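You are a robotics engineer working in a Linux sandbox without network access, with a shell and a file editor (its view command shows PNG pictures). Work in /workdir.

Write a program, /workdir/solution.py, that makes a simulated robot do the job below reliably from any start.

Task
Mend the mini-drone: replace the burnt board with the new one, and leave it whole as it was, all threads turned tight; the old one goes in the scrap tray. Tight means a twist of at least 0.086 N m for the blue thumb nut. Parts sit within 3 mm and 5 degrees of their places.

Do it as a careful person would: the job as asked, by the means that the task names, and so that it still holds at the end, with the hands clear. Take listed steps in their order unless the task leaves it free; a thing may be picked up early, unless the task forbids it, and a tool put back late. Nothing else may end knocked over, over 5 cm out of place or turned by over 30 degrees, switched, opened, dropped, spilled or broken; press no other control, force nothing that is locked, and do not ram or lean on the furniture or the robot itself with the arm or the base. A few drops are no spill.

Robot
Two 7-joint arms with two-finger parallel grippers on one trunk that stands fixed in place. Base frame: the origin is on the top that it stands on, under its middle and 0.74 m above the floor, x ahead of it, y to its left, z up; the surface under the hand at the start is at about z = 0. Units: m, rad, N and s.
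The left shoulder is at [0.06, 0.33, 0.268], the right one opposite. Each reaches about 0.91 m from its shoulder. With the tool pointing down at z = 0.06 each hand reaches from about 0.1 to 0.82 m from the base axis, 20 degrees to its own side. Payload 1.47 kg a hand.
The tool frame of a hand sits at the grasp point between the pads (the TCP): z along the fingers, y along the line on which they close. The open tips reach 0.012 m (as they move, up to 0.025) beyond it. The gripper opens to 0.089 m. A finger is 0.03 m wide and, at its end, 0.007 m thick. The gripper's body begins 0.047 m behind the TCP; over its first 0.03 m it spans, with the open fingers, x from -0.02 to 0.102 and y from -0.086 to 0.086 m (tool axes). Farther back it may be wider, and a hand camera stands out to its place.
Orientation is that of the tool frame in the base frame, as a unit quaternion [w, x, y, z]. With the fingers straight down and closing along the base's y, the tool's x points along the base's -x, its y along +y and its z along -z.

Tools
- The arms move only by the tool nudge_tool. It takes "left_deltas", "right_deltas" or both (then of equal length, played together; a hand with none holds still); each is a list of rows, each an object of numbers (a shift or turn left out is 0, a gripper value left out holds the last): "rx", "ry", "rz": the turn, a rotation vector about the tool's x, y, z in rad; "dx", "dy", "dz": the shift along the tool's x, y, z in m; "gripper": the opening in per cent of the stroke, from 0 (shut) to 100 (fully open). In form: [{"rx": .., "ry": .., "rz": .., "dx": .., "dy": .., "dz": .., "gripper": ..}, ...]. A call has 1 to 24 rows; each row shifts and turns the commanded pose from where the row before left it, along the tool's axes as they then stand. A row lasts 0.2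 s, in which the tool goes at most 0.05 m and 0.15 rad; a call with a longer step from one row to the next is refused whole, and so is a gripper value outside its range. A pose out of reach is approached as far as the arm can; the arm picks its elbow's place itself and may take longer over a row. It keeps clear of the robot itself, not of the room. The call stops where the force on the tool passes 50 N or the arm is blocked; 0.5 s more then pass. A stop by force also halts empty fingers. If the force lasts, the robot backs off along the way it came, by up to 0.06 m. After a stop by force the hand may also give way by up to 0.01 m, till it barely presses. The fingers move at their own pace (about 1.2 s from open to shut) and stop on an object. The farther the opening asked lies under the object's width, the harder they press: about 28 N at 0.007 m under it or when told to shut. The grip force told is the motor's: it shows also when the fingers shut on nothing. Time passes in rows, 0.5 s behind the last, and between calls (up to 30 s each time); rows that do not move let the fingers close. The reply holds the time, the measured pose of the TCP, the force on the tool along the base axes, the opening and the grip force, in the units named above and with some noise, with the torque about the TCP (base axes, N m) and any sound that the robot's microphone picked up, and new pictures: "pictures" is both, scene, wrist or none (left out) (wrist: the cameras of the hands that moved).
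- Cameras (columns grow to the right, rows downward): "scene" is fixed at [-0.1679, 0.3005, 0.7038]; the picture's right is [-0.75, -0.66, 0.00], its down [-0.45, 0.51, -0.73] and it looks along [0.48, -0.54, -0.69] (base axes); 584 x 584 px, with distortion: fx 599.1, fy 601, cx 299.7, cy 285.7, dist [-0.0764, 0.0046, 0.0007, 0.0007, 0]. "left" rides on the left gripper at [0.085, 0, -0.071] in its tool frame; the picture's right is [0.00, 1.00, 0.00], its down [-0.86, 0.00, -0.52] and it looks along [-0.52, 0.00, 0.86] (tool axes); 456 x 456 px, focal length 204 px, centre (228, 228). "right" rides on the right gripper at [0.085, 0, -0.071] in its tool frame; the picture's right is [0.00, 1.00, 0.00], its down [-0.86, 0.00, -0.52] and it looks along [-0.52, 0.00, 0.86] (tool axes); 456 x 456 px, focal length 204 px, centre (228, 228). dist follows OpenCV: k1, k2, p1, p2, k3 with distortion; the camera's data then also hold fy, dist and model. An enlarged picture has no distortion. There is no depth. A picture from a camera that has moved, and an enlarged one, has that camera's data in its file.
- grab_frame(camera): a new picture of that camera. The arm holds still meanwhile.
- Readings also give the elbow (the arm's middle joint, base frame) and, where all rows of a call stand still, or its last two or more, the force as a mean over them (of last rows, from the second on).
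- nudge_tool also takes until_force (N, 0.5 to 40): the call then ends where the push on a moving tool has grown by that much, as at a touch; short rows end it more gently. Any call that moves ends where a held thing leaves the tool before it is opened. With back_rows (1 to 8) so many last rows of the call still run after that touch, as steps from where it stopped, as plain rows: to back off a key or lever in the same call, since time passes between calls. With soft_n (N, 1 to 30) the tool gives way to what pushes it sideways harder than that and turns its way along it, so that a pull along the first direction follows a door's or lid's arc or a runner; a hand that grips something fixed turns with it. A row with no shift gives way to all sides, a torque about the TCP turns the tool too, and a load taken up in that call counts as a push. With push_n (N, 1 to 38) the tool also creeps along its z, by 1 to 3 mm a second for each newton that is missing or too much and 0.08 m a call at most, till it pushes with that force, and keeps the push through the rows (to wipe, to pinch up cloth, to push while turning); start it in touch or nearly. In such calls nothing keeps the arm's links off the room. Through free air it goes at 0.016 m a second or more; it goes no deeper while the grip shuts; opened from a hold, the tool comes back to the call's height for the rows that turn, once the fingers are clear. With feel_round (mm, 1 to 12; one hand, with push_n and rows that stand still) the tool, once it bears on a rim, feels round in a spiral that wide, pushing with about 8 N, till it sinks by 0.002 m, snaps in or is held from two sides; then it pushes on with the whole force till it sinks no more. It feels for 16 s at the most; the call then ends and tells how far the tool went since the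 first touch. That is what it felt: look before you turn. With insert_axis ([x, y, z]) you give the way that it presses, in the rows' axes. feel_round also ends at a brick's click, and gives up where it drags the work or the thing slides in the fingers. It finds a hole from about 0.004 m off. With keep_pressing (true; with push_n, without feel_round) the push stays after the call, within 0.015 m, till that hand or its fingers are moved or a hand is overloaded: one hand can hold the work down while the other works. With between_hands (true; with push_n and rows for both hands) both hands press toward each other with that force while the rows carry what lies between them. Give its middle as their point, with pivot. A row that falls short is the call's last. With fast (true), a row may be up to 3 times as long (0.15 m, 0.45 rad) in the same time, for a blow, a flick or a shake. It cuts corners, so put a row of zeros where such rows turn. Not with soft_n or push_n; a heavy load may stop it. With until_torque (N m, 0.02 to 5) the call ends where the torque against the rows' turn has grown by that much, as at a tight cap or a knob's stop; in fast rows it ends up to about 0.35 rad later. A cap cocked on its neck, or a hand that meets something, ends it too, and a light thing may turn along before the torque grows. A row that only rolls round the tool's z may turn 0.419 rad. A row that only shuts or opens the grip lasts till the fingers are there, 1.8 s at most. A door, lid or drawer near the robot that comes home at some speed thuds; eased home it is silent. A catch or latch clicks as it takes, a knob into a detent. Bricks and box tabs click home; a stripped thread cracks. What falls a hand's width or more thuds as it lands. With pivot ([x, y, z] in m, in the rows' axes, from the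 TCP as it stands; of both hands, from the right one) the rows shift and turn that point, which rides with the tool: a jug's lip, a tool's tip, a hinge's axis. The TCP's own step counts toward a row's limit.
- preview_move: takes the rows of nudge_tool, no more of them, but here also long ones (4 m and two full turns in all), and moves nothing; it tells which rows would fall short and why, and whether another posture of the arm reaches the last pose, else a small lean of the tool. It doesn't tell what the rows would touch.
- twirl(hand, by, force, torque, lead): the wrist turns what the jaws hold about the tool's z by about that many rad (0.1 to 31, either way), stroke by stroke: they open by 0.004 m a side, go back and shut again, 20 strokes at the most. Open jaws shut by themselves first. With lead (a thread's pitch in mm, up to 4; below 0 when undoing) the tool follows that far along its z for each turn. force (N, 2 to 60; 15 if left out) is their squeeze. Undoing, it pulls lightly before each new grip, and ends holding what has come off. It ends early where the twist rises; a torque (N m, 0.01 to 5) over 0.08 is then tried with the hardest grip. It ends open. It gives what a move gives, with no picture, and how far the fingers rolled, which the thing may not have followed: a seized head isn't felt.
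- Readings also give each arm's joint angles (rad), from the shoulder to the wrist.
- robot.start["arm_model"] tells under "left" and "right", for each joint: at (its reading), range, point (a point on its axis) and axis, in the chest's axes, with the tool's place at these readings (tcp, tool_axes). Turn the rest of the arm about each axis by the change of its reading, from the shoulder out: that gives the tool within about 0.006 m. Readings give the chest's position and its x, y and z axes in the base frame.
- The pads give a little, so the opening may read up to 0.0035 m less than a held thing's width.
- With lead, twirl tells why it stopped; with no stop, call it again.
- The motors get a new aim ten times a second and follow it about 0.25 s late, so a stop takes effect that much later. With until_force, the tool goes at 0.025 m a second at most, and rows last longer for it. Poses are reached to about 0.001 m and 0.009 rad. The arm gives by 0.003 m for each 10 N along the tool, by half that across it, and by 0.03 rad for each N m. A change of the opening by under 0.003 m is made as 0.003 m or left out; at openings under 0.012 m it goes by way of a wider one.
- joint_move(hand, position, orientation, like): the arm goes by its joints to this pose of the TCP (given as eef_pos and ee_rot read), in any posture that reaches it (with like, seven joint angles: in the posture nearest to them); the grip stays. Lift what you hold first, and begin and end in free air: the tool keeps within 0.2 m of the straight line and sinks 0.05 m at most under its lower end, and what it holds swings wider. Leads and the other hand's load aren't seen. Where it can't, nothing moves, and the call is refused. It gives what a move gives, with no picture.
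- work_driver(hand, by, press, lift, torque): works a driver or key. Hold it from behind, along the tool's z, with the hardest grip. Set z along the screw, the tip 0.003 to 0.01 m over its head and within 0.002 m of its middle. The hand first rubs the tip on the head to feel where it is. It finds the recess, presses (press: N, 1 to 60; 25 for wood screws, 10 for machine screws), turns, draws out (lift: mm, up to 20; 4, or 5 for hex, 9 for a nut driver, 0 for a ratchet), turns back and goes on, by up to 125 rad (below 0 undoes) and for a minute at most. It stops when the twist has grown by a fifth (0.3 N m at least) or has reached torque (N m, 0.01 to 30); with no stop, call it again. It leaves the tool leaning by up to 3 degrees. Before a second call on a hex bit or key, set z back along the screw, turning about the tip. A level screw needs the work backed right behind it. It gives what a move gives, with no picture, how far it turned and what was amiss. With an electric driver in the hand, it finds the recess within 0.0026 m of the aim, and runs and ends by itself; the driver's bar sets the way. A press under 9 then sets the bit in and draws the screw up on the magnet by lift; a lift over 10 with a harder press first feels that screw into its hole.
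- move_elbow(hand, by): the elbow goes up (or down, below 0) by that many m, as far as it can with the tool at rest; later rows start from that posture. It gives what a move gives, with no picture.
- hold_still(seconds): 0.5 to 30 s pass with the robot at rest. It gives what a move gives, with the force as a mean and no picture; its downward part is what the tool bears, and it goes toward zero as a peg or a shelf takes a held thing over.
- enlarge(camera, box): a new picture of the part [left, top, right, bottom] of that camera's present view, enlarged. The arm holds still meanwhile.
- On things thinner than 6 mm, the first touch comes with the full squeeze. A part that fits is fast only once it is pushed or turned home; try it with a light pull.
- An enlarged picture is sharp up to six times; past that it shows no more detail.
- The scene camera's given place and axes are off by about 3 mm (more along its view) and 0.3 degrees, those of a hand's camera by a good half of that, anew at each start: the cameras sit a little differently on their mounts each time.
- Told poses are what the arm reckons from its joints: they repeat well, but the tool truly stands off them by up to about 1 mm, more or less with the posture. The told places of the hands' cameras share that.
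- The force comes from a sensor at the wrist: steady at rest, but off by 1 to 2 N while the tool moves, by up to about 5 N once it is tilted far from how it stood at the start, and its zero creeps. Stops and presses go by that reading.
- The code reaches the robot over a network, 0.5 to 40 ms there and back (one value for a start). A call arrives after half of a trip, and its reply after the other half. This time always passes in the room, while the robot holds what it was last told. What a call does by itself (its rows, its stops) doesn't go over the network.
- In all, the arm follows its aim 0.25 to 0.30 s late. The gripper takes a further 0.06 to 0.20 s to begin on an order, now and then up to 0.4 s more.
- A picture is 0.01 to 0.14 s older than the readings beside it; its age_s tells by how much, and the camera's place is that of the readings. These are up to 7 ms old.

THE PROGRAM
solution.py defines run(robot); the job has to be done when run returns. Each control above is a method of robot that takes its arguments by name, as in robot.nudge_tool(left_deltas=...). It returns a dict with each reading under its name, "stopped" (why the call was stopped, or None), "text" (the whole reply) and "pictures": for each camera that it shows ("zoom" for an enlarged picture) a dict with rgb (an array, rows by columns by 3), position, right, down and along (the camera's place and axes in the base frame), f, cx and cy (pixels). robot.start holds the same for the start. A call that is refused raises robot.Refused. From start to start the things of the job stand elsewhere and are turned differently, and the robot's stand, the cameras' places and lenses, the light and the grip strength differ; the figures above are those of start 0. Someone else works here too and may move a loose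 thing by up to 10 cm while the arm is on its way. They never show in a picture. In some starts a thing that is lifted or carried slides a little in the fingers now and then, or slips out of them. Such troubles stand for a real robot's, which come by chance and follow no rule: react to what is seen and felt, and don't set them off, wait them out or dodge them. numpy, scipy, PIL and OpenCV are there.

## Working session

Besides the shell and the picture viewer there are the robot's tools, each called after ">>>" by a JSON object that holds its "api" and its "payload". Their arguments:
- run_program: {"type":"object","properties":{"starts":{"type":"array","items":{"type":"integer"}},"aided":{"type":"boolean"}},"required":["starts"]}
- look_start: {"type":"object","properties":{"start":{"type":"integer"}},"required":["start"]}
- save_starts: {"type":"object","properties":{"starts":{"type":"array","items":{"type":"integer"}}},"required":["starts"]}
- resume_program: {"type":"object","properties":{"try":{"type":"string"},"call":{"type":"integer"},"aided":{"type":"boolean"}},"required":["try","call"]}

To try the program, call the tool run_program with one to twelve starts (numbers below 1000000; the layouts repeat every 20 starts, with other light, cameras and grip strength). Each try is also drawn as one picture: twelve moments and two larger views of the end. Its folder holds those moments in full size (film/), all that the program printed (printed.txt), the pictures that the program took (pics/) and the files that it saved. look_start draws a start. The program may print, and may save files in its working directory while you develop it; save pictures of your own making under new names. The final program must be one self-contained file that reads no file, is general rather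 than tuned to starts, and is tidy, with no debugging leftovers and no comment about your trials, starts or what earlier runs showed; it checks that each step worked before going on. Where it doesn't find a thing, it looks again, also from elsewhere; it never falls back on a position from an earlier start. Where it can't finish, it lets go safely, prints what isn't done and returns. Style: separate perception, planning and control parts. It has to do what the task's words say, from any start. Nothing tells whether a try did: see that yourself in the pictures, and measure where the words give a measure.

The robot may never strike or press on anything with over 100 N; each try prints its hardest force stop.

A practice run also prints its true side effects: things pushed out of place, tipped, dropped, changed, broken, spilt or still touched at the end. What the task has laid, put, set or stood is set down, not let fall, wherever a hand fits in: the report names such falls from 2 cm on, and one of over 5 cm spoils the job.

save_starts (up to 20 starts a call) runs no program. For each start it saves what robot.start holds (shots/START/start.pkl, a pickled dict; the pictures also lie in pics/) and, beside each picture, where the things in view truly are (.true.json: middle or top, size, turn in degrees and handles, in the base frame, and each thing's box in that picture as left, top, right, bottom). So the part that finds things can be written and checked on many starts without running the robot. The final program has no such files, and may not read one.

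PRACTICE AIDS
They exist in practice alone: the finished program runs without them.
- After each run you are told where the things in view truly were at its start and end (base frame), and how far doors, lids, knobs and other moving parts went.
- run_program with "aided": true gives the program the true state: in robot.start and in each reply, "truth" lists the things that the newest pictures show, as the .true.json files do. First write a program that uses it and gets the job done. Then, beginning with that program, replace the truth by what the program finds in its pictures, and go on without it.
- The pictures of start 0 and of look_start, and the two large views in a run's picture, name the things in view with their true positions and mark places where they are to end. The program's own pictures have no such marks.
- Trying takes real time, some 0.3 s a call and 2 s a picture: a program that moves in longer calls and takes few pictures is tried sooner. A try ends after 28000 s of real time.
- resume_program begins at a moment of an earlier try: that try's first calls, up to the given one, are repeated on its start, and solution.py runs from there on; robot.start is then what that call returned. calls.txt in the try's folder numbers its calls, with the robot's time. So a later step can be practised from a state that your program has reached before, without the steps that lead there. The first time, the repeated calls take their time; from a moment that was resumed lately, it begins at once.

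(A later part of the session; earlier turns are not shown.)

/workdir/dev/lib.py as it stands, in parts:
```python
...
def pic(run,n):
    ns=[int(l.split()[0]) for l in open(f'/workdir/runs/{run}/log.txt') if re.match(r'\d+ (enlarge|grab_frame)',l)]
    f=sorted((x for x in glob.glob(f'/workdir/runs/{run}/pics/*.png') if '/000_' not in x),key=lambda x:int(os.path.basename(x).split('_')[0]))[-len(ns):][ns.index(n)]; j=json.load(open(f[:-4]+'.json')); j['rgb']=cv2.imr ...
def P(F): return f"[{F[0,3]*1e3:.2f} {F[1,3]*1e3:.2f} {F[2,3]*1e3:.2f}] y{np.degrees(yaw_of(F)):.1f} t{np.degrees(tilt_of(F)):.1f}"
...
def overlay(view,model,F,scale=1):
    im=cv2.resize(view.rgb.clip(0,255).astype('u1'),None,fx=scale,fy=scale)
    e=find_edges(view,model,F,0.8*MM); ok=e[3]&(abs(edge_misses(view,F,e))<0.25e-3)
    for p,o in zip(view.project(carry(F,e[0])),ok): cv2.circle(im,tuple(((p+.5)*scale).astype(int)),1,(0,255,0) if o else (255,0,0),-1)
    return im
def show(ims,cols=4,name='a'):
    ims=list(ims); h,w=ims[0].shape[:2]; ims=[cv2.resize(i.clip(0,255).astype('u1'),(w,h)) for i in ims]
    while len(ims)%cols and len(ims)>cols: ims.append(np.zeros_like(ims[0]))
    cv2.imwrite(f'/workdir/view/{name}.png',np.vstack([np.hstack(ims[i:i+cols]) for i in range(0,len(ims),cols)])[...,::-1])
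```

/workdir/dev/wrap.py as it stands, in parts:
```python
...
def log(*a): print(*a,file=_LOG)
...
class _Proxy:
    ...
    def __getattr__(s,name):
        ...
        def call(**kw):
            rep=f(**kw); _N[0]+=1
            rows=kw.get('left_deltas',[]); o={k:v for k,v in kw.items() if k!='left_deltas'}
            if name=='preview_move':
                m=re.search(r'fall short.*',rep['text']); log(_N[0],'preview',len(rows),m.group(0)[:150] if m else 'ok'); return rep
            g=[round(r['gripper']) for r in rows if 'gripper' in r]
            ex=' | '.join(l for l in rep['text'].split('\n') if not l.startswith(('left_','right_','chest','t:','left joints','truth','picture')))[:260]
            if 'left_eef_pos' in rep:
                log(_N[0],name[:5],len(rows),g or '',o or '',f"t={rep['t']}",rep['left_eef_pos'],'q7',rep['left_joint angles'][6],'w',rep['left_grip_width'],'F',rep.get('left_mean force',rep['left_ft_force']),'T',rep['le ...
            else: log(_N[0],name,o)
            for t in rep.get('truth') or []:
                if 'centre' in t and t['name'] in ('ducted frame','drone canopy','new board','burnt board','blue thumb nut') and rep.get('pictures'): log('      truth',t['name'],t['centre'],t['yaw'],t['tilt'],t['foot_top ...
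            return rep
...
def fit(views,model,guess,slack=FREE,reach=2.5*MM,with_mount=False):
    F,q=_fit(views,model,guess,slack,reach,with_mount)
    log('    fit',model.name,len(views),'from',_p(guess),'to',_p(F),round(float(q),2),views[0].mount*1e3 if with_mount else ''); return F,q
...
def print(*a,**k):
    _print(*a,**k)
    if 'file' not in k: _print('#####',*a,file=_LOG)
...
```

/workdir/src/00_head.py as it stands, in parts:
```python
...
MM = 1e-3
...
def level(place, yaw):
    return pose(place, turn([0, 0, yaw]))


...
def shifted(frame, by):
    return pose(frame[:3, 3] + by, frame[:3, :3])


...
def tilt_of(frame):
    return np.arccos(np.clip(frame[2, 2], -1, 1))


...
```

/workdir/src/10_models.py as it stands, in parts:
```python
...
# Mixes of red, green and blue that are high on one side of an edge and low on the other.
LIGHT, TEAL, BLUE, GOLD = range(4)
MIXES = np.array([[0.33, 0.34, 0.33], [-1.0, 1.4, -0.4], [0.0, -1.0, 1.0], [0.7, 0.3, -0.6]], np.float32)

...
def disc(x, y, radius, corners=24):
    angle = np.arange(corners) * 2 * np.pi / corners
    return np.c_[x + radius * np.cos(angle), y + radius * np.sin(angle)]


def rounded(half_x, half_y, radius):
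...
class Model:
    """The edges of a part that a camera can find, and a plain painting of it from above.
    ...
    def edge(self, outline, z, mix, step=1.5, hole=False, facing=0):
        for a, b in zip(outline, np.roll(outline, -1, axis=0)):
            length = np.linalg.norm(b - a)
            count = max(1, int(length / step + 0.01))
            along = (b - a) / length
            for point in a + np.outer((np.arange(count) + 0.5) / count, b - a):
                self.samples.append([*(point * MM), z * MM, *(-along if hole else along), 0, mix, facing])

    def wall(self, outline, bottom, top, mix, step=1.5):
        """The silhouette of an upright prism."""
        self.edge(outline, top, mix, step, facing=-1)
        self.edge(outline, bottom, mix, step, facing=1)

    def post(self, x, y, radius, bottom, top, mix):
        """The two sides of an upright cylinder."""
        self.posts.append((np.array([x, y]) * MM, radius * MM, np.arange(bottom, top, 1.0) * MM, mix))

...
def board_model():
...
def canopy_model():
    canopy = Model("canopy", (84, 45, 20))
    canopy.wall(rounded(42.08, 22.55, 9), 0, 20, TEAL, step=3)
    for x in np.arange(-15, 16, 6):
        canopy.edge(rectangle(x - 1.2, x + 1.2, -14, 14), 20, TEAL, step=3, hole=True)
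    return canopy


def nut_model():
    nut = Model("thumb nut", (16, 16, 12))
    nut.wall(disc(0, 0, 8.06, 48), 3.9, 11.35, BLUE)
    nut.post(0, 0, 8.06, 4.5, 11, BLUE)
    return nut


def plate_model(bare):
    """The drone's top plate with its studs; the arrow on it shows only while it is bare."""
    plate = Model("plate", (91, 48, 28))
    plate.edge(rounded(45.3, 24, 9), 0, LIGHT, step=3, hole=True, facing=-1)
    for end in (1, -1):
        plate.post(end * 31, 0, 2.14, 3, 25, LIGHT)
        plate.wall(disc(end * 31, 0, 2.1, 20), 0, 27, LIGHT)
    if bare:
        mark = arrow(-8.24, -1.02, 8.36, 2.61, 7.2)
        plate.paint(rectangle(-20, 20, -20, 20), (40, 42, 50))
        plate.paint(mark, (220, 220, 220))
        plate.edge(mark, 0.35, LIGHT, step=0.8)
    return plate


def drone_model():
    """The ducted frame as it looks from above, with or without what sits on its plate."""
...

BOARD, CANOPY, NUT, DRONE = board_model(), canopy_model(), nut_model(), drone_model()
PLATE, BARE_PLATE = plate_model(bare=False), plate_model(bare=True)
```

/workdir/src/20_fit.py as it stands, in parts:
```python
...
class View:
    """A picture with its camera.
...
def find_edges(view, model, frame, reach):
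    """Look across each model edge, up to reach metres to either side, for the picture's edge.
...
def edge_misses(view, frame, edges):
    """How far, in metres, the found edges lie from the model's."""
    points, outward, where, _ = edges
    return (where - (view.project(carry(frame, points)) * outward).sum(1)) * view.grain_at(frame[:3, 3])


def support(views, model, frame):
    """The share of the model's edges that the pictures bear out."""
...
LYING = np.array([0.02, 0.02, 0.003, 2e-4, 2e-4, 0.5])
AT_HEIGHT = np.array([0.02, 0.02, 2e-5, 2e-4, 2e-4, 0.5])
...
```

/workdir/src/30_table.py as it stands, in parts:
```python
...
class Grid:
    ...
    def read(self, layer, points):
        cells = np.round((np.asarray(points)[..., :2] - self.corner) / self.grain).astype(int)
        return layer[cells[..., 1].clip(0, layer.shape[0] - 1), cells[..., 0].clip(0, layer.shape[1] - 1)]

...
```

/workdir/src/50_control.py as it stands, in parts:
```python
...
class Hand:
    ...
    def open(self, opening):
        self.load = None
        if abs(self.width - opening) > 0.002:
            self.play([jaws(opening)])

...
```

View /workdir/view/a.png

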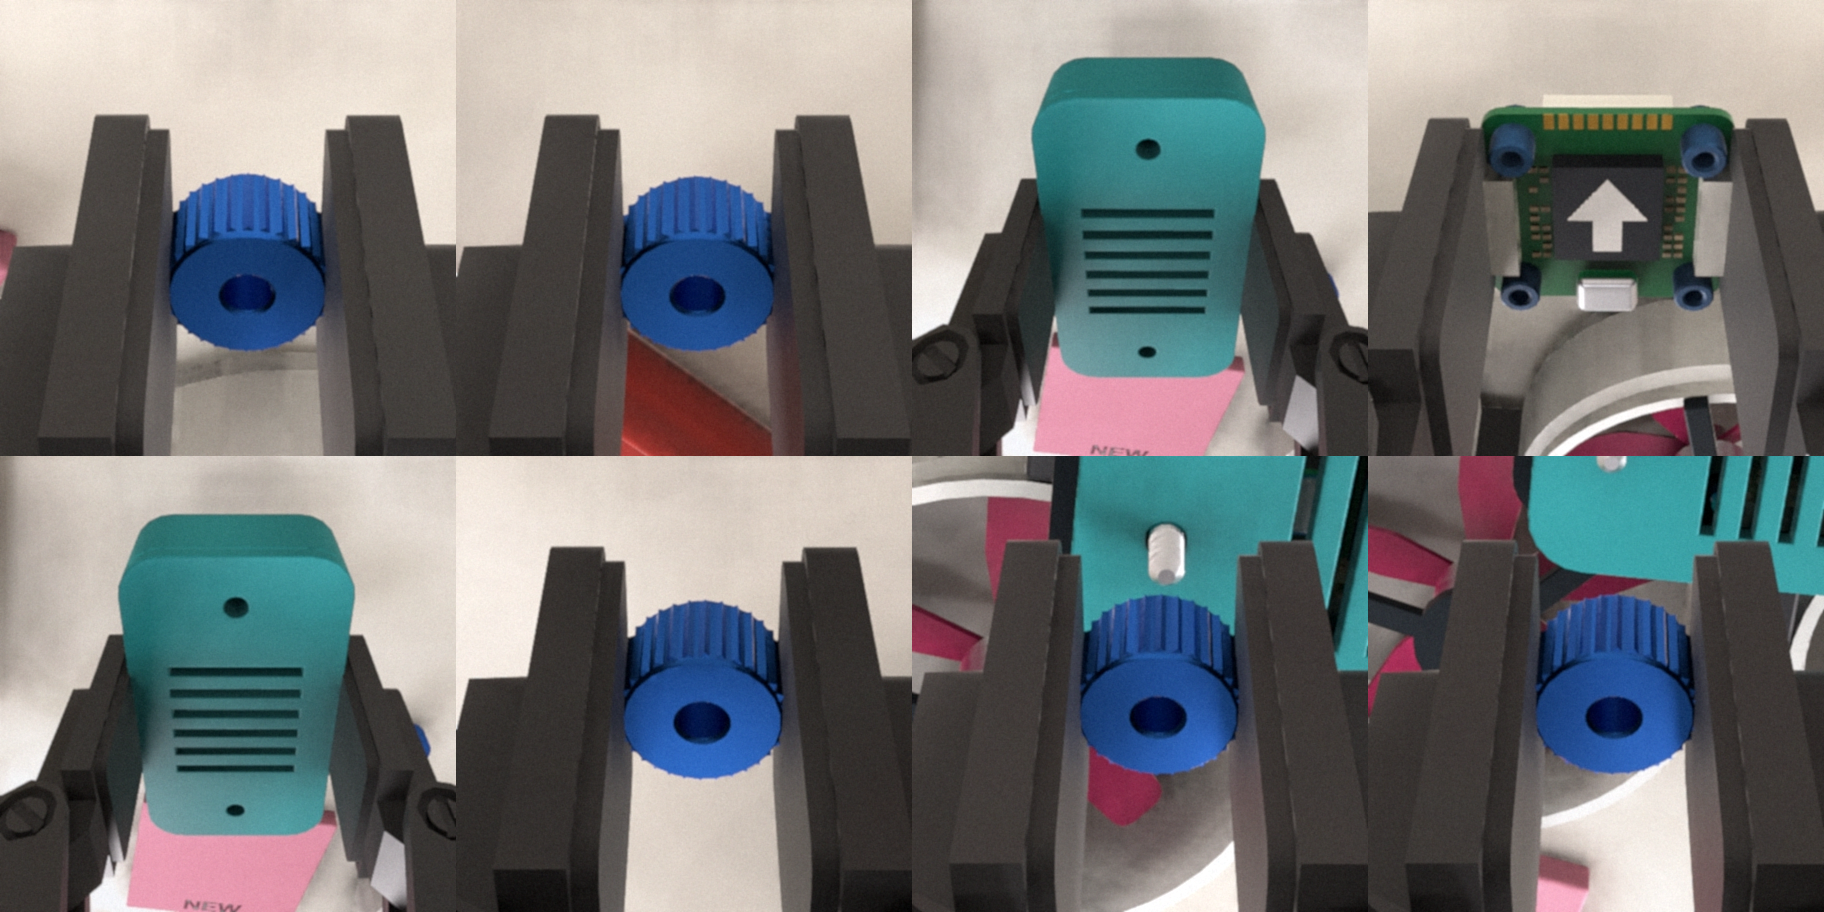

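```bash
cd /workdir; grep -v truth runs/010_start5/log.txt | cut -c1-170 | grep -v nudge | sed -n 5,48p; echo; grep -v truth runs/010_start4/log.txt | awk '/held_as/{c++} c>=4' | cut -c1-200 | head -24; grep -h "check_grip\|held_as" runs/010_start[15]/log.txt | sed 's/np.float64//;s/np.True_, array//' | cut -c1-70 | paste - - -
```

```text
7 grab_frame {'camera': 'left'}
    survey ('[208.5 -161.0 33.0] y172.5 t0.0', '[276.3 -348.9 12.0] y86.8 t0.0', '[279.4 9.7 8.0] y4.1 t0.0')
8 preview 4 ok
10 enlarge {'camera': 'left', 'box': [157, 71, 296, 210]}
12 enlarge {'camera': 'left', 'box': [169, 149, 286, 266]}
    fit canopy 1 from [209.4 -162.5 33.0] y172.3 t0.0 to [210.5 -162.6 33.0] y172.2 t0.0 0.5 
14 grab_frame {'camera': 'left'}
16 grab_frame {'camera': 'left'}
    survey ('[210.0 -161.0 33.0] y172.5 t0.0', '[277.1 -349.1 12.0] y87.0 t0.0', '[279.7 9.7 8.0] y3.8 t0.0')
17 preview 4 ok
19 enlarge {'camera': 'left', 'box': [158, 72, 297, 211]}
21 enlarge {'camera': 'left', 'box': [169, 148, 286, 265]}
    fit canopy 1 from [209.1 -162.5 33.0] y172.3 t0.0 to [210.3 -162.6 33.0] y172.2 t0.0 0.51 
23 grab_frame {'camera': 'left'}
25 grab_frame {'camera': 'left'}
27 grab_frame {'camera': 'left'}
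    survey ('[211.5 -162.5 33.0] y172.5 t0.0', '[277.1 -349.1 12.0] y87.0 t0.0', '[279.7 9.7 8.0] y3.8 t0.0')
28 preview 5 ok
30 enlarge {'camera': 'left', 'box': [157, 72, 296, 211]}
32 enlarge {'camera': 'left', 'box': [167, 148, 285, 266]}
    fit canopy 1 from [211.0 -164.4 33.0] y172.3 t0.0 to [211.9 -162.9 33.0] y172.2 t0.0 0.54 
##### look over the table: the canopy isn't in view
35 grab_frame {'camera': 'left'}
37 grab_frame {'camera': 'left'}
    survey ('[210.0 -161.0 33.0] y172.5 t0.0', '[276.9 -349.0 12.0] y86.6 t0.0', '[279.8 9.6 8.0] y3.8 t0.0')
38 preview 4 ok
40 enlarge {'camera': 'left', 'box': [157, 71, 296, 210]}
42 enlarge {'camera': 'left', 'box': [170, 148, 287, 265]}
    fit canopy 1 from [209.3 -162.3 33.0] y172.2 t0.0 to [210.5 -162.4 33.0] y172.2 t0.0 0.49 
44 grab_frame {'camera': 'left'}
46 grab_frame {'camera': 'left'}
    survey ('[210.0 -161.0 33.0] y172.5 t0.0', '[276.8 -349.2 12.0] y86.6 t0.0', '[279.4 9.3 8.0] y3.8 t0.0')
47 preview 4 ok
49 enlarge {'camera': 'left', 'box': [159, 70, 299, 210]}
51 enlarge {'camera': 'left', 'box': [168, 147, 285, 264]}
    fit canopy 1 from [209.4 -162.5 33.0] y172.3 t0.0 to [210.5 -162.6 33.0] y172.3 t0.0 0.49 
53 grab_frame {'camera': 'left'}
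55 grab_frame {'camera': 'left'}
57 grab_frame {'camera': 'left'}
    survey ('[211.5 -162.5 33.0] y172.5 t0.0', '[276.8 -349.2 12.0] y86.6 t0.0', '[279.4 9.3 8.0] y3.8 t0.0')
58 preview 5 ok
60 enlarge {'camera': 'left', 'box': [156, 68, 296, 208]}
62 enlarge {'camera': 'left', 'box': [169, 148, 286, 265]}
    fit canopy 1 from [211.0 -164.5 33.0] y172.1 t0.0 to [211.9 -163.1 33.0] y172.2 t0.0 0.54 

    held_as [-0.1846 -0.     26.4008] -0.2
142 nudge 2   t=261.3 [0.1885, -0.1478, 0.0647] q7 1.445 w 0.0344 F [0.0, -0.2, 0.2] T [0.01, 0.01, 0.0] 
143 preview 5 fall short: row 4, 5 (row 4: the arm would meet the other arm; short by 0.01 m and 0.0 rad; no clear posture reaches the last pose from here; it does 
144 preview 5 fall short: row 3 (row 3: the arm is stretched; short by 0.005 m and 0.017 rad; no clear posture reaches the last pose from here; it does with the too
145 preview 5 ok
146 nudge 15   t=265.0 [0.2276, -0.3461, 0.1518] q7 1.449 w 0.0344 F [0.03, -0.34, 0.1] T [0.02, 0.02, 0.01] 
147 enlarge {'camera': 'left', 'box': [151, 172, 304, 325]}
148 nudge 18   t=269.2 [0.2999, -0.0508, 0.3304] q7 -0.595 w 0.0344 F [0.03, -0.07, 0.23] T [0.05, 0.03, 0.0] 
149 grab_frame {'camera': 'left'}
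150 nudge 13   t=272.4 [0.3304, -0.0802, 0.3298] q7 1.002 w 0.0344 F [0.2, -0.35, 0.38] T [0.07, 0.04, 0.01] 
151 grab_frame {'camera': 'left'}
    survey ('[187.5 -146.0 33.0] y180.0 t0.0', '[176.3 -350.7 12.0] y86.7 t0.0', '[122.1 47.6 8.0] y91.5 t0.0')
152 preview 4 fall short: row 2, 3, 4 (row 2: the arm is stretched; short by 0.011 m and 0.0 rad; no clear posture reaches the last pose from here; it does with the
153 preview 4 ok
154 nudge 17   t=279.2 [0.2265, -0.3515, 0.1532] q7 1.431 w 0.0344 F [-0.26, -0.31, 0.23] T [0.02, 0.0, 0.02] 
155 enlarge {'camera': 'left', 'box': [150, 170, 303, 323]}
156 nudge 18   t=283.4 [0.2978, -0.049, 0.3281] q7 -0.614 w 0.0344 F [0.21, 0.3, 0.32] T [-0.01, 0.0, 0.0] 
157 grab_frame {'camera': 'left'}
158 nudge 13   t=286.6 [0.3308, -0.0799, 0.3306] q7 1.005 w 0.0344 F [0.18, -0.09, 0.51] T [-0.02, 0.03, 0.01] 
159 grab_frame {'camera': 'left'}
    survey ('[187.5 -146.0 33.0] y180.0 t0.0', '[175.9 -351.2 12.0] y87.0 t0.0', '[122.2 47.5 8.0] y0.0 t0.0')
160 preview 4 fall short: row 2, 3, 4 (row 2: the arm is stretched; short by 0.011 m and 0.0 rad; no clear posture reaches the last pose from here; it does with the
161 preview 4 ok
162 nudge 17   t=293.3 [0.2256, -0.3508, 0.1517] q7 1.478 w 0.0344 F [-0.55, -0.11, 0.18] T [-0.04, 0.01, 0.0] 
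    held_as [-1.3345  0.     32.1516] -0.2	    check_grip (False, array([-1.3345,  0.    , 32.1516]), (-0.2))	    held_as [-0.5412 -0.     31.3693] 0.1
    check_grip (([-2.13  ,  0.1787, 27.9054]), (6.4))	    held_as [ 0.2034  0.     30.1026] -0.5	    check_grip (([-1.0394, -0.0356, 30.7997]), (-0.4))
    held_as [-0.0539  0.     26.6002] -0.2	    check_grip (([-0.351 , -0.3977, 26.5659]), (0.1))	    held_as [ 0.3687  0.     29.1855] -0.1
    check_grip (([-0.6718, -0.2791, 30.1346]), (-0.3))	    check_grip (([-0.7903,  0.3767, 30.0202]), (-0.1))	    held_as [ 0.4282 -0.     29.2067] -0.2
    check_grip (([-0.3378, -0.0828, 29.8838]), (-0.0))	    check_grip (([ 0.2968, -0.0198, 29.6366]), (-0.2))	    held_as [ 0.3427 -0.     27.188 ] -0.1
    check_grip (([-0.4006, -0.1488, 27.2072]), (2.8))	    check_grip (([ 1.1279, -0.1037, 25.8403]), (0.7))	    held_as [ 0.345  -0.     27.5307] 0.1
    check_grip (([-0.4131, -0.0442, 27.1661]), (4.6))	    check_grip (([-1.2043, -0.1639, 27.4162]), (6.8))	    check_grip (([-0.526 , -0.2789, 27.3969]), (6.1))
    check_grip (([-1.3996, -0.4054, 27.5891]), (7.2))	    check_grip (([-1.0701, -0.4377, 27.616 ]), (7.6))	    check_grip (([-1.4591, -0.3897, 27.6292]), (8.1))
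    held_as [ 0.3556 -0.     31.9738] 0.1	    check_grip (np.False_, array([ 0.3556, -0.    , 31.9738]), (0.1))	    held_as [ 0.2078 -0.     32.3444] 0.1
    check_grip (False, array([ 0.2078, -0.    , 32.3444]), (0.1))	    held_as [-0.4839 -0.     28.9033] -0.1	    check_grip (([-1.1977,  0.2584, 29.2987]), (0.0))
    held_as [-0.242   0.     26.9996] -0.2	    check_grip (([-1.2787,  0.2879, 27.7906]), (-0.5))	    held_as [ 0.5053  0.     26.0419] 0.1
    check_grip (([ 0.5103,  0.5361, 26.356 ]), (-0.0))	    check_grip (([ 0.4182,  0.3079, 26.255 ]), (0.3))	    held_as [-0.378  0.    29.288] 0.4
    check_grip (([-0.3919,  0.3435, 29.0259]), (0.6))	    check_grip (([-0.0232,  0.211 , 28.7154]), (0.1))	    check_grip (([ 0.059 ,  0.5162, 28.8767]), (0.1))
    check_grip (([ 0.2134,  0.2274, 28.8633]), (0.5))	    held_as [ 0.1767 -0.     27.4884] 0.1	    check_grip (([ 2.8427,  0.0157, 24.5221]), (-1.3))
    check_grip (([ 3.323 , -0.1361, 23.8863]), (-1.9))	    check_grip (([ 3.2182, -0.0588, 23.9964]), (-2.2))	    check_grip (([ 2.9547,  0.0964, 23.9683]), (-1.7))
    check_grip (([-0.567 ,  0.2266, 27.4815]), (3.2))	    check_grip (([-1.4868,  0.4579, 27.801 ]), (6.0))	    held_as [-0.3752 -0.     26.5335] 0.3
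    check_grip (([-2.1145,  0.3135, 27.3583]), (6.2))	    check_grip (([-2.5393,  0.3484, 27.2593]), (8.8))	
```

```bash
cd /workdir; cat > /tmp/a.py <<'E'
exec(open('/workdir/dev/lib.py').read())
ims=[]
for run,n,g in (('010_start5',10,(.2105,-.1626,172.2)),('010_start5',12,(.2105,-.1626,172.2)),('010_start0',37,(.2046,-.1124,-168.6))):
    v=View(pic(run,n)); F,q=fit([v],CANOPY,level([g[0],g[1],.033],np.radians(g[2])),AT_HEIGHT); print(P(F),q); ims.append(overlay(v,CANOPY,F,1))
ims.append(pic('010_start4',155)['rgb'])
show(ims)
E
python /tmp/a.py
```

```text
[210.53 -162.62 33.00] y172.2 t0.0 0.5
[211.09 -161.94 33.00] y172.2 t0.0 0.5833333333333334
[202.95 -111.91 33.00] y-168.6 t0.0 0.6715686274509803
```

View /workdir/view/a.png

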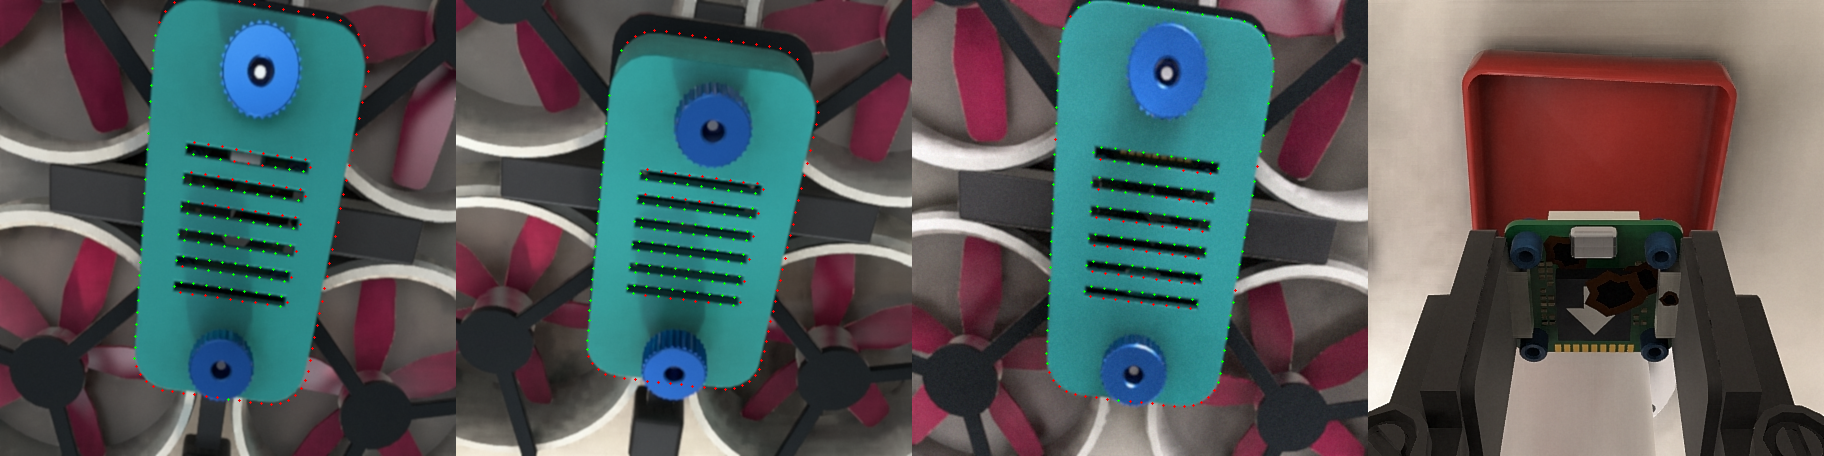

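```bash
cd /workdir; cat > /tmp/a.py <<'E'
exec(open('/workdir/dev/lib.py').read())
from scipy.optimize import least_squares
def nutm(p):
    n=Model('thumb nut',(16,16,12)); d=disc(0,0,1,48)
    n.edge(d*p[0],11.35+p[1],BLUE,facing=-1); n.edge(d*p[2],3.9+p[3],BLUE,facing=1); n.post(0,0,p[4],4.5,11,BLUE); n.edge(disc(0,0,p[5],20),12,LIGHT,hole=True); return n
data=[]
for run in ('010_start0','010_start1','010_start5','010_start4'):
    ls=open(f'/workdir/runs/{run}/log.txt').read().split('\n'); mount=None; first=True
    for i,l in enumerate(ls):
        if 'fit canopy 5' in l: mount=np.array(l[l.rindex('[')+1:-1].split(),float)/1e3
        if re.match(r'\d+ enlarge',l): last=int(l.split()[0]); pos=None
        m=re.match(r'\s+fit thumb nut 1 from \[(.*?)\] y(\S+) t(\S+) to \[(.*?)\] y(\S+) t(\S+) (\S+)',l)
        if m and float(m.group(3))<0.6:
            held='check_grip' in ls[i+1]
            if held or float(m.group(7))>0.85:
                g=np.array(m.group(1 if held else 4).split(),float)/1e3
                if held and float(m.group(7))<0.45: continue
                data.append([View(pic(run,last),mount),level(g,0),held,run,last])
print(len(data),sum(d[2] for d in data))
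p=np.array([8.06,0,8.06,0,8.06,2.9])
SL=np.array([.02,.02,3e-4,2e-4,2e-4,1e-4])
for it in range(4):
    M=nutm(p); E=[]
    for d in data:
        d[1],q=fit([d[0]],M,d[1],SL*[1,1,.06,1,1,1],reach=2*MM if it==0 else 1*MM); E.append(find_edges(d[0],M,d[1],0.6*MM))
    def res(x):
        out=[]
        for k,(d,e) in enumerate(zip(data,E)):
            pts=e[0].copy(); r=np.linalg.norm(pts[:,:2],axis=1); z=pts[:,2]*1e3
            top=np.isclose(z,11.35+p[1]); bot=np.isclose(z,3.9+p[3]); hole=np.isclose(z,12)&(r<4e-3); post=~(top|bot|hole)
            for sel,i in ((top,0),(bot,2),(post,4),(hole,5)): pts[sel,:2]*=x[i]/p[i]
            pts[top,2]+=(x[1]-p[1])*MM; pts[bot,2]+=(x[3]-p[3])*MM
            out.append(edge_misses(d[0],shifted(d[1],[x[6+2*k]*MM,x[7+2*k]*MM,0]),(pts,*e[1:]))[e[3]]*1e3)
        return np.concatenate(out)
    r=least_squares(res,np.r_[p,np.zeros(2*len(data))],loss='soft_l1',f_scale=0.1); p=r.x[:6]; print(p,np.median(abs(r.fun)))
M=nutm(p)
for d in data:
    if d[2]:
        F,q=fit([d[0]],M,d[1],np.array([.005,.005,.005,.2,.2,1e-4])); print(d[3],d[4],(F[:3,3]-d[1][:3,3])*1e3,round(np.degrees(tilt_of(F)),1),round(q,2),round(support([d[0]],M,d[1]),2))
show([overlay(d[0],M,d[1]) for d in data[::max(1,len(data)//4)][:4]])
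E
python /tmp/a.py
```

```text
48 33
[ 7.83  0.08  7.98 -0.56  8.09  2.7 ] 0.1190529900390934
[ 7.82 -0.    7.95 -0.73  8.1   2.66] 0.12594897229767507
[ 7.83 -0.04  7.96 -0.77  8.1   2.65] 0.12912262176514666
[ 7.82 -0.05  7.95 -0.79  8.09  2.64] 0.12943552528334545
010_start0 111 [0.35 0.14 0.16] 2.8 0.25 0.19
010_start0 243 [-0.13 -0.44  1.04] 3.4 0.81 0.61
010_start0 248 [ 0.2  -0.7   0.64] 1.8 0.77 0.79
010_start0 255 [ 0.42 -1.17  0.95] 5.3 0.77 0.59
010_start0 260 [ 0.16 -0.87  0.61] 4.3 0.79 0.57
010_start0 267 [ 0.43 -1.13  0.85] 6.0 0.77 0.56
010_start0 270 [ 0.17 -0.81  0.13] 6.5 0.78 0.6
010_start0 291 [0.15 0.17 0.19] 3.0 0.8 0.72
010_start0 296 [ 0.39 -0.99  1.01] 2.3 0.76 0.74
010_start0 303 [ 0.57 -1.21  1.1 ] 5.5 0.76 0.61
010_start0 308 [ 0.36 -0.84  0.63] 4.3 0.75 0.61
010_start0 315 [ 0.62 -1.38  1.25] 6.6 0.78 0.53
010_start0 318 [ 0.12 -0.7  -0.05] 6.2 0.75 0.59
010_start0 339 [-0.3   0.39 -0.07] 3.0 0.78 0.74
010_start0 344 [ 0.08 -0.32  0.16] 1.8 0.74 0.72
010_start1 97 [1.28 1.8  2.05] 2.3 0.28 0.19
010_start1 231 [-0.12  0.89 -0.58] 2.7 0.74 0.64
010_start1 236 [-0.16  0.51 -0.59] 0.2 0.74 0.74
010_start1 257 [0.1  0.14 0.32] 2.8 0.72 0.7
010_start1 262 [ 0.03 -0.4   0.24] 1.7 0.7 0.73
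010_start1 269 [ 0.03 -0.76  0.43] 4.2 0.72 0.54
010_start1 274 [ 0.02 -0.44  0.18] 2.7 0.7 0.67
010_start1 281 [ 0.12 -0.95  0.75] 3.9 0.74 0.52
010_start1 286 [ 0.26 -1.01  0.77] 4.7 0.73 0.53
010_start5 346 [-0.06  0.67 -0.37] 2.3 0.78 0.75
010_start5 351 [-1.34  3.21 -2.7 ] 3.8 0.72 0.49
010_start5 358 [-1.96  3.77 -3.57] 4.3 0.77 0.38
010_start5 363 [-1.79  3.41 -3.3 ] 4.1 0.74 0.46
010_start5 370 [-1.98  3.83 -3.77] 3.9 0.78 0.41
010_start5 375 [ 0.06 -0.03 -0.  ] 0.5 0.75 0.77
010_start5 396 [-0.69  0.85 -0.65] 3.5 0.76 0.68
010_start5 401 [ 0.21 -0.82  0.73] 2.4 0.71 0.65
010_start4 54 [-2.51 -2.56 -3.59] 0.6 0.3 0.17
```

View /workdir/view/a.png

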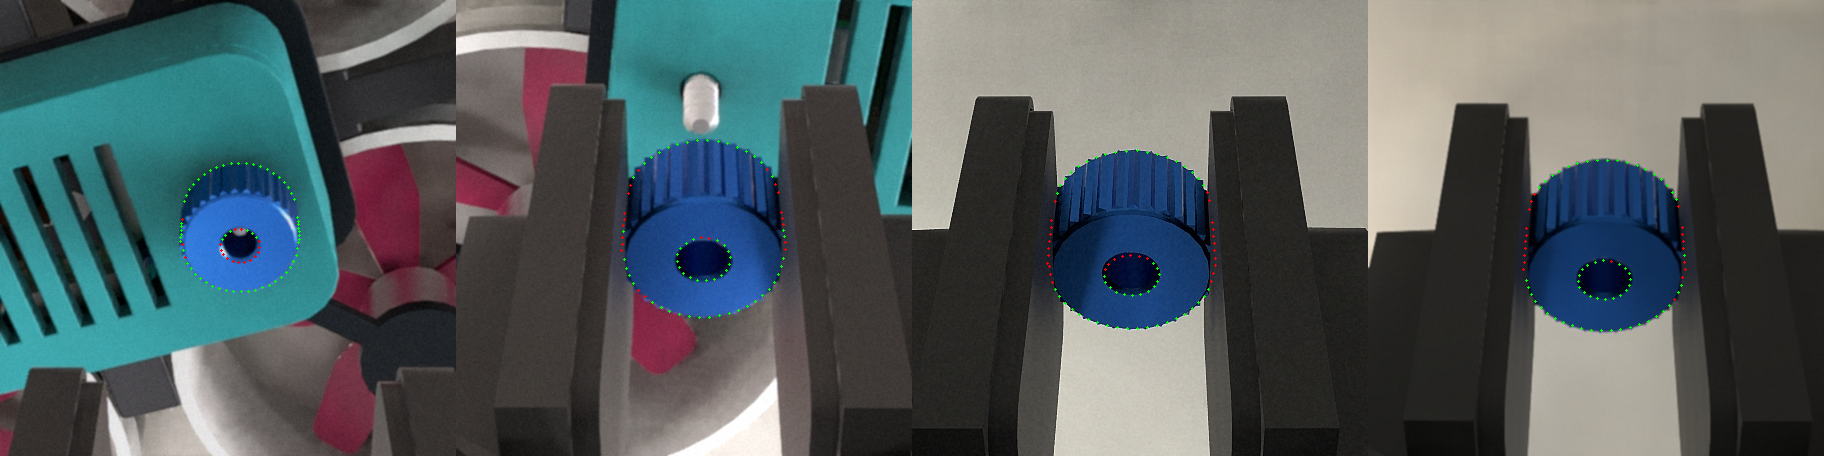

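```bash
cd /workdir; python - <<'E'
def sub(f,*pairs):
    s=open(f).read()
    for a,b in zip(pairs[::2],pairs[1::2]):
        assert s.count(a)==1,(f,a,s.count(a)); s=s.replace(a,b)
    open(f,'w').write(s)
open('dev/sub.py','w').write('''def sub(f,*pairs):
    f='/workdir/'+f; s=open(f).read()
    for a,b in zip(pairs[::2],pairs[1::2]):
        assert s.count(a)==1,(f,a,s.count(a)); s=s.replace(a,b)
    open(f,'w').write(s)
def between(f,a,b,new):
    f='/workdir/'+f; s=open(f).read(); i=s.index(a); j=s.index(b,i) if b else len(s)
    open(f,'w').write(s[:i]+new+s[j:])
''')
exec(open('dev/sub.py').read())
sub('src/10_models.py','LIGHT, TEAL, BLUE, GOLD = range(4)','LIGHT, TEAL, BLUE, GOLD, RED = range(5)',
 '[0.7, 0.3, -0.6]], np.float32)','[0.7, 0.3, -0.6], [1.0, -0.6, -0.4]],\n                 np.float32)',
 '    nut.post(0, 0, 8.06, 4.5, 11, BLUE)\n','    nut.post(0, 0, 8.06, 4.5, 11, BLUE)\n    nut.edge(disc(0, 0, 2.65, 12), 12, LIGHT, hole=True)\n',
 'def plate_model(bare):','''def tray_model():
    tray = Model("tray", (100, 100, 22))
    tray.wall(rounded(50, 50, 8), 0, 22, RED, step=4)
    return tray


def plate_model(bare):''',
 'BOARD, CANOPY, NUT, DRONE = board_model(), canopy_model(), nut_model(), drone_model()','BOARD, CANOPY, NUT, TRAY, DRONE = board_model(), canopy_model(), nut_model(), tray_model(), drone_model()')
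E
cat > /tmp/a.py <<'E'
exec(open('/workdir/dev/lib.py').read())
ims=[]
for run,n,g in (('010_start4',155,(.176,-.351,86.7)),('010_start0',160,(.2297,-.2996,86.8))):
    try: v=View(pic(run,n))
    except Exception as e: print(e); continue
    F,q=fit([v],TRAY,level([g[0],g[1],0],np.radians(g[2])),LYING,reach=8*MM); print(P(F),q); ims.append(overlay(v,TRAY,F,1))
v=View(pickle.load(open('/workdir/runs/008_start0/tray.pkl','rb')));F,q=fit([v],TRAY,level([.23,-.3,0],np.radians(87)),LYING,reach=8*MM); print(P(F),q); ims.append(overlay(v,TRAY,F,1))
show(ims)
E
python /tmp/a.py
```

```text
[177.82 -348.33 -2.13] y86.9 t0.0 0.5277777777777778
[229.35 -301.03 -1.65] y87.0 t0.0 1.0
[229.07 -300.43 -1.05] y86.9 t0.0 0.52
```

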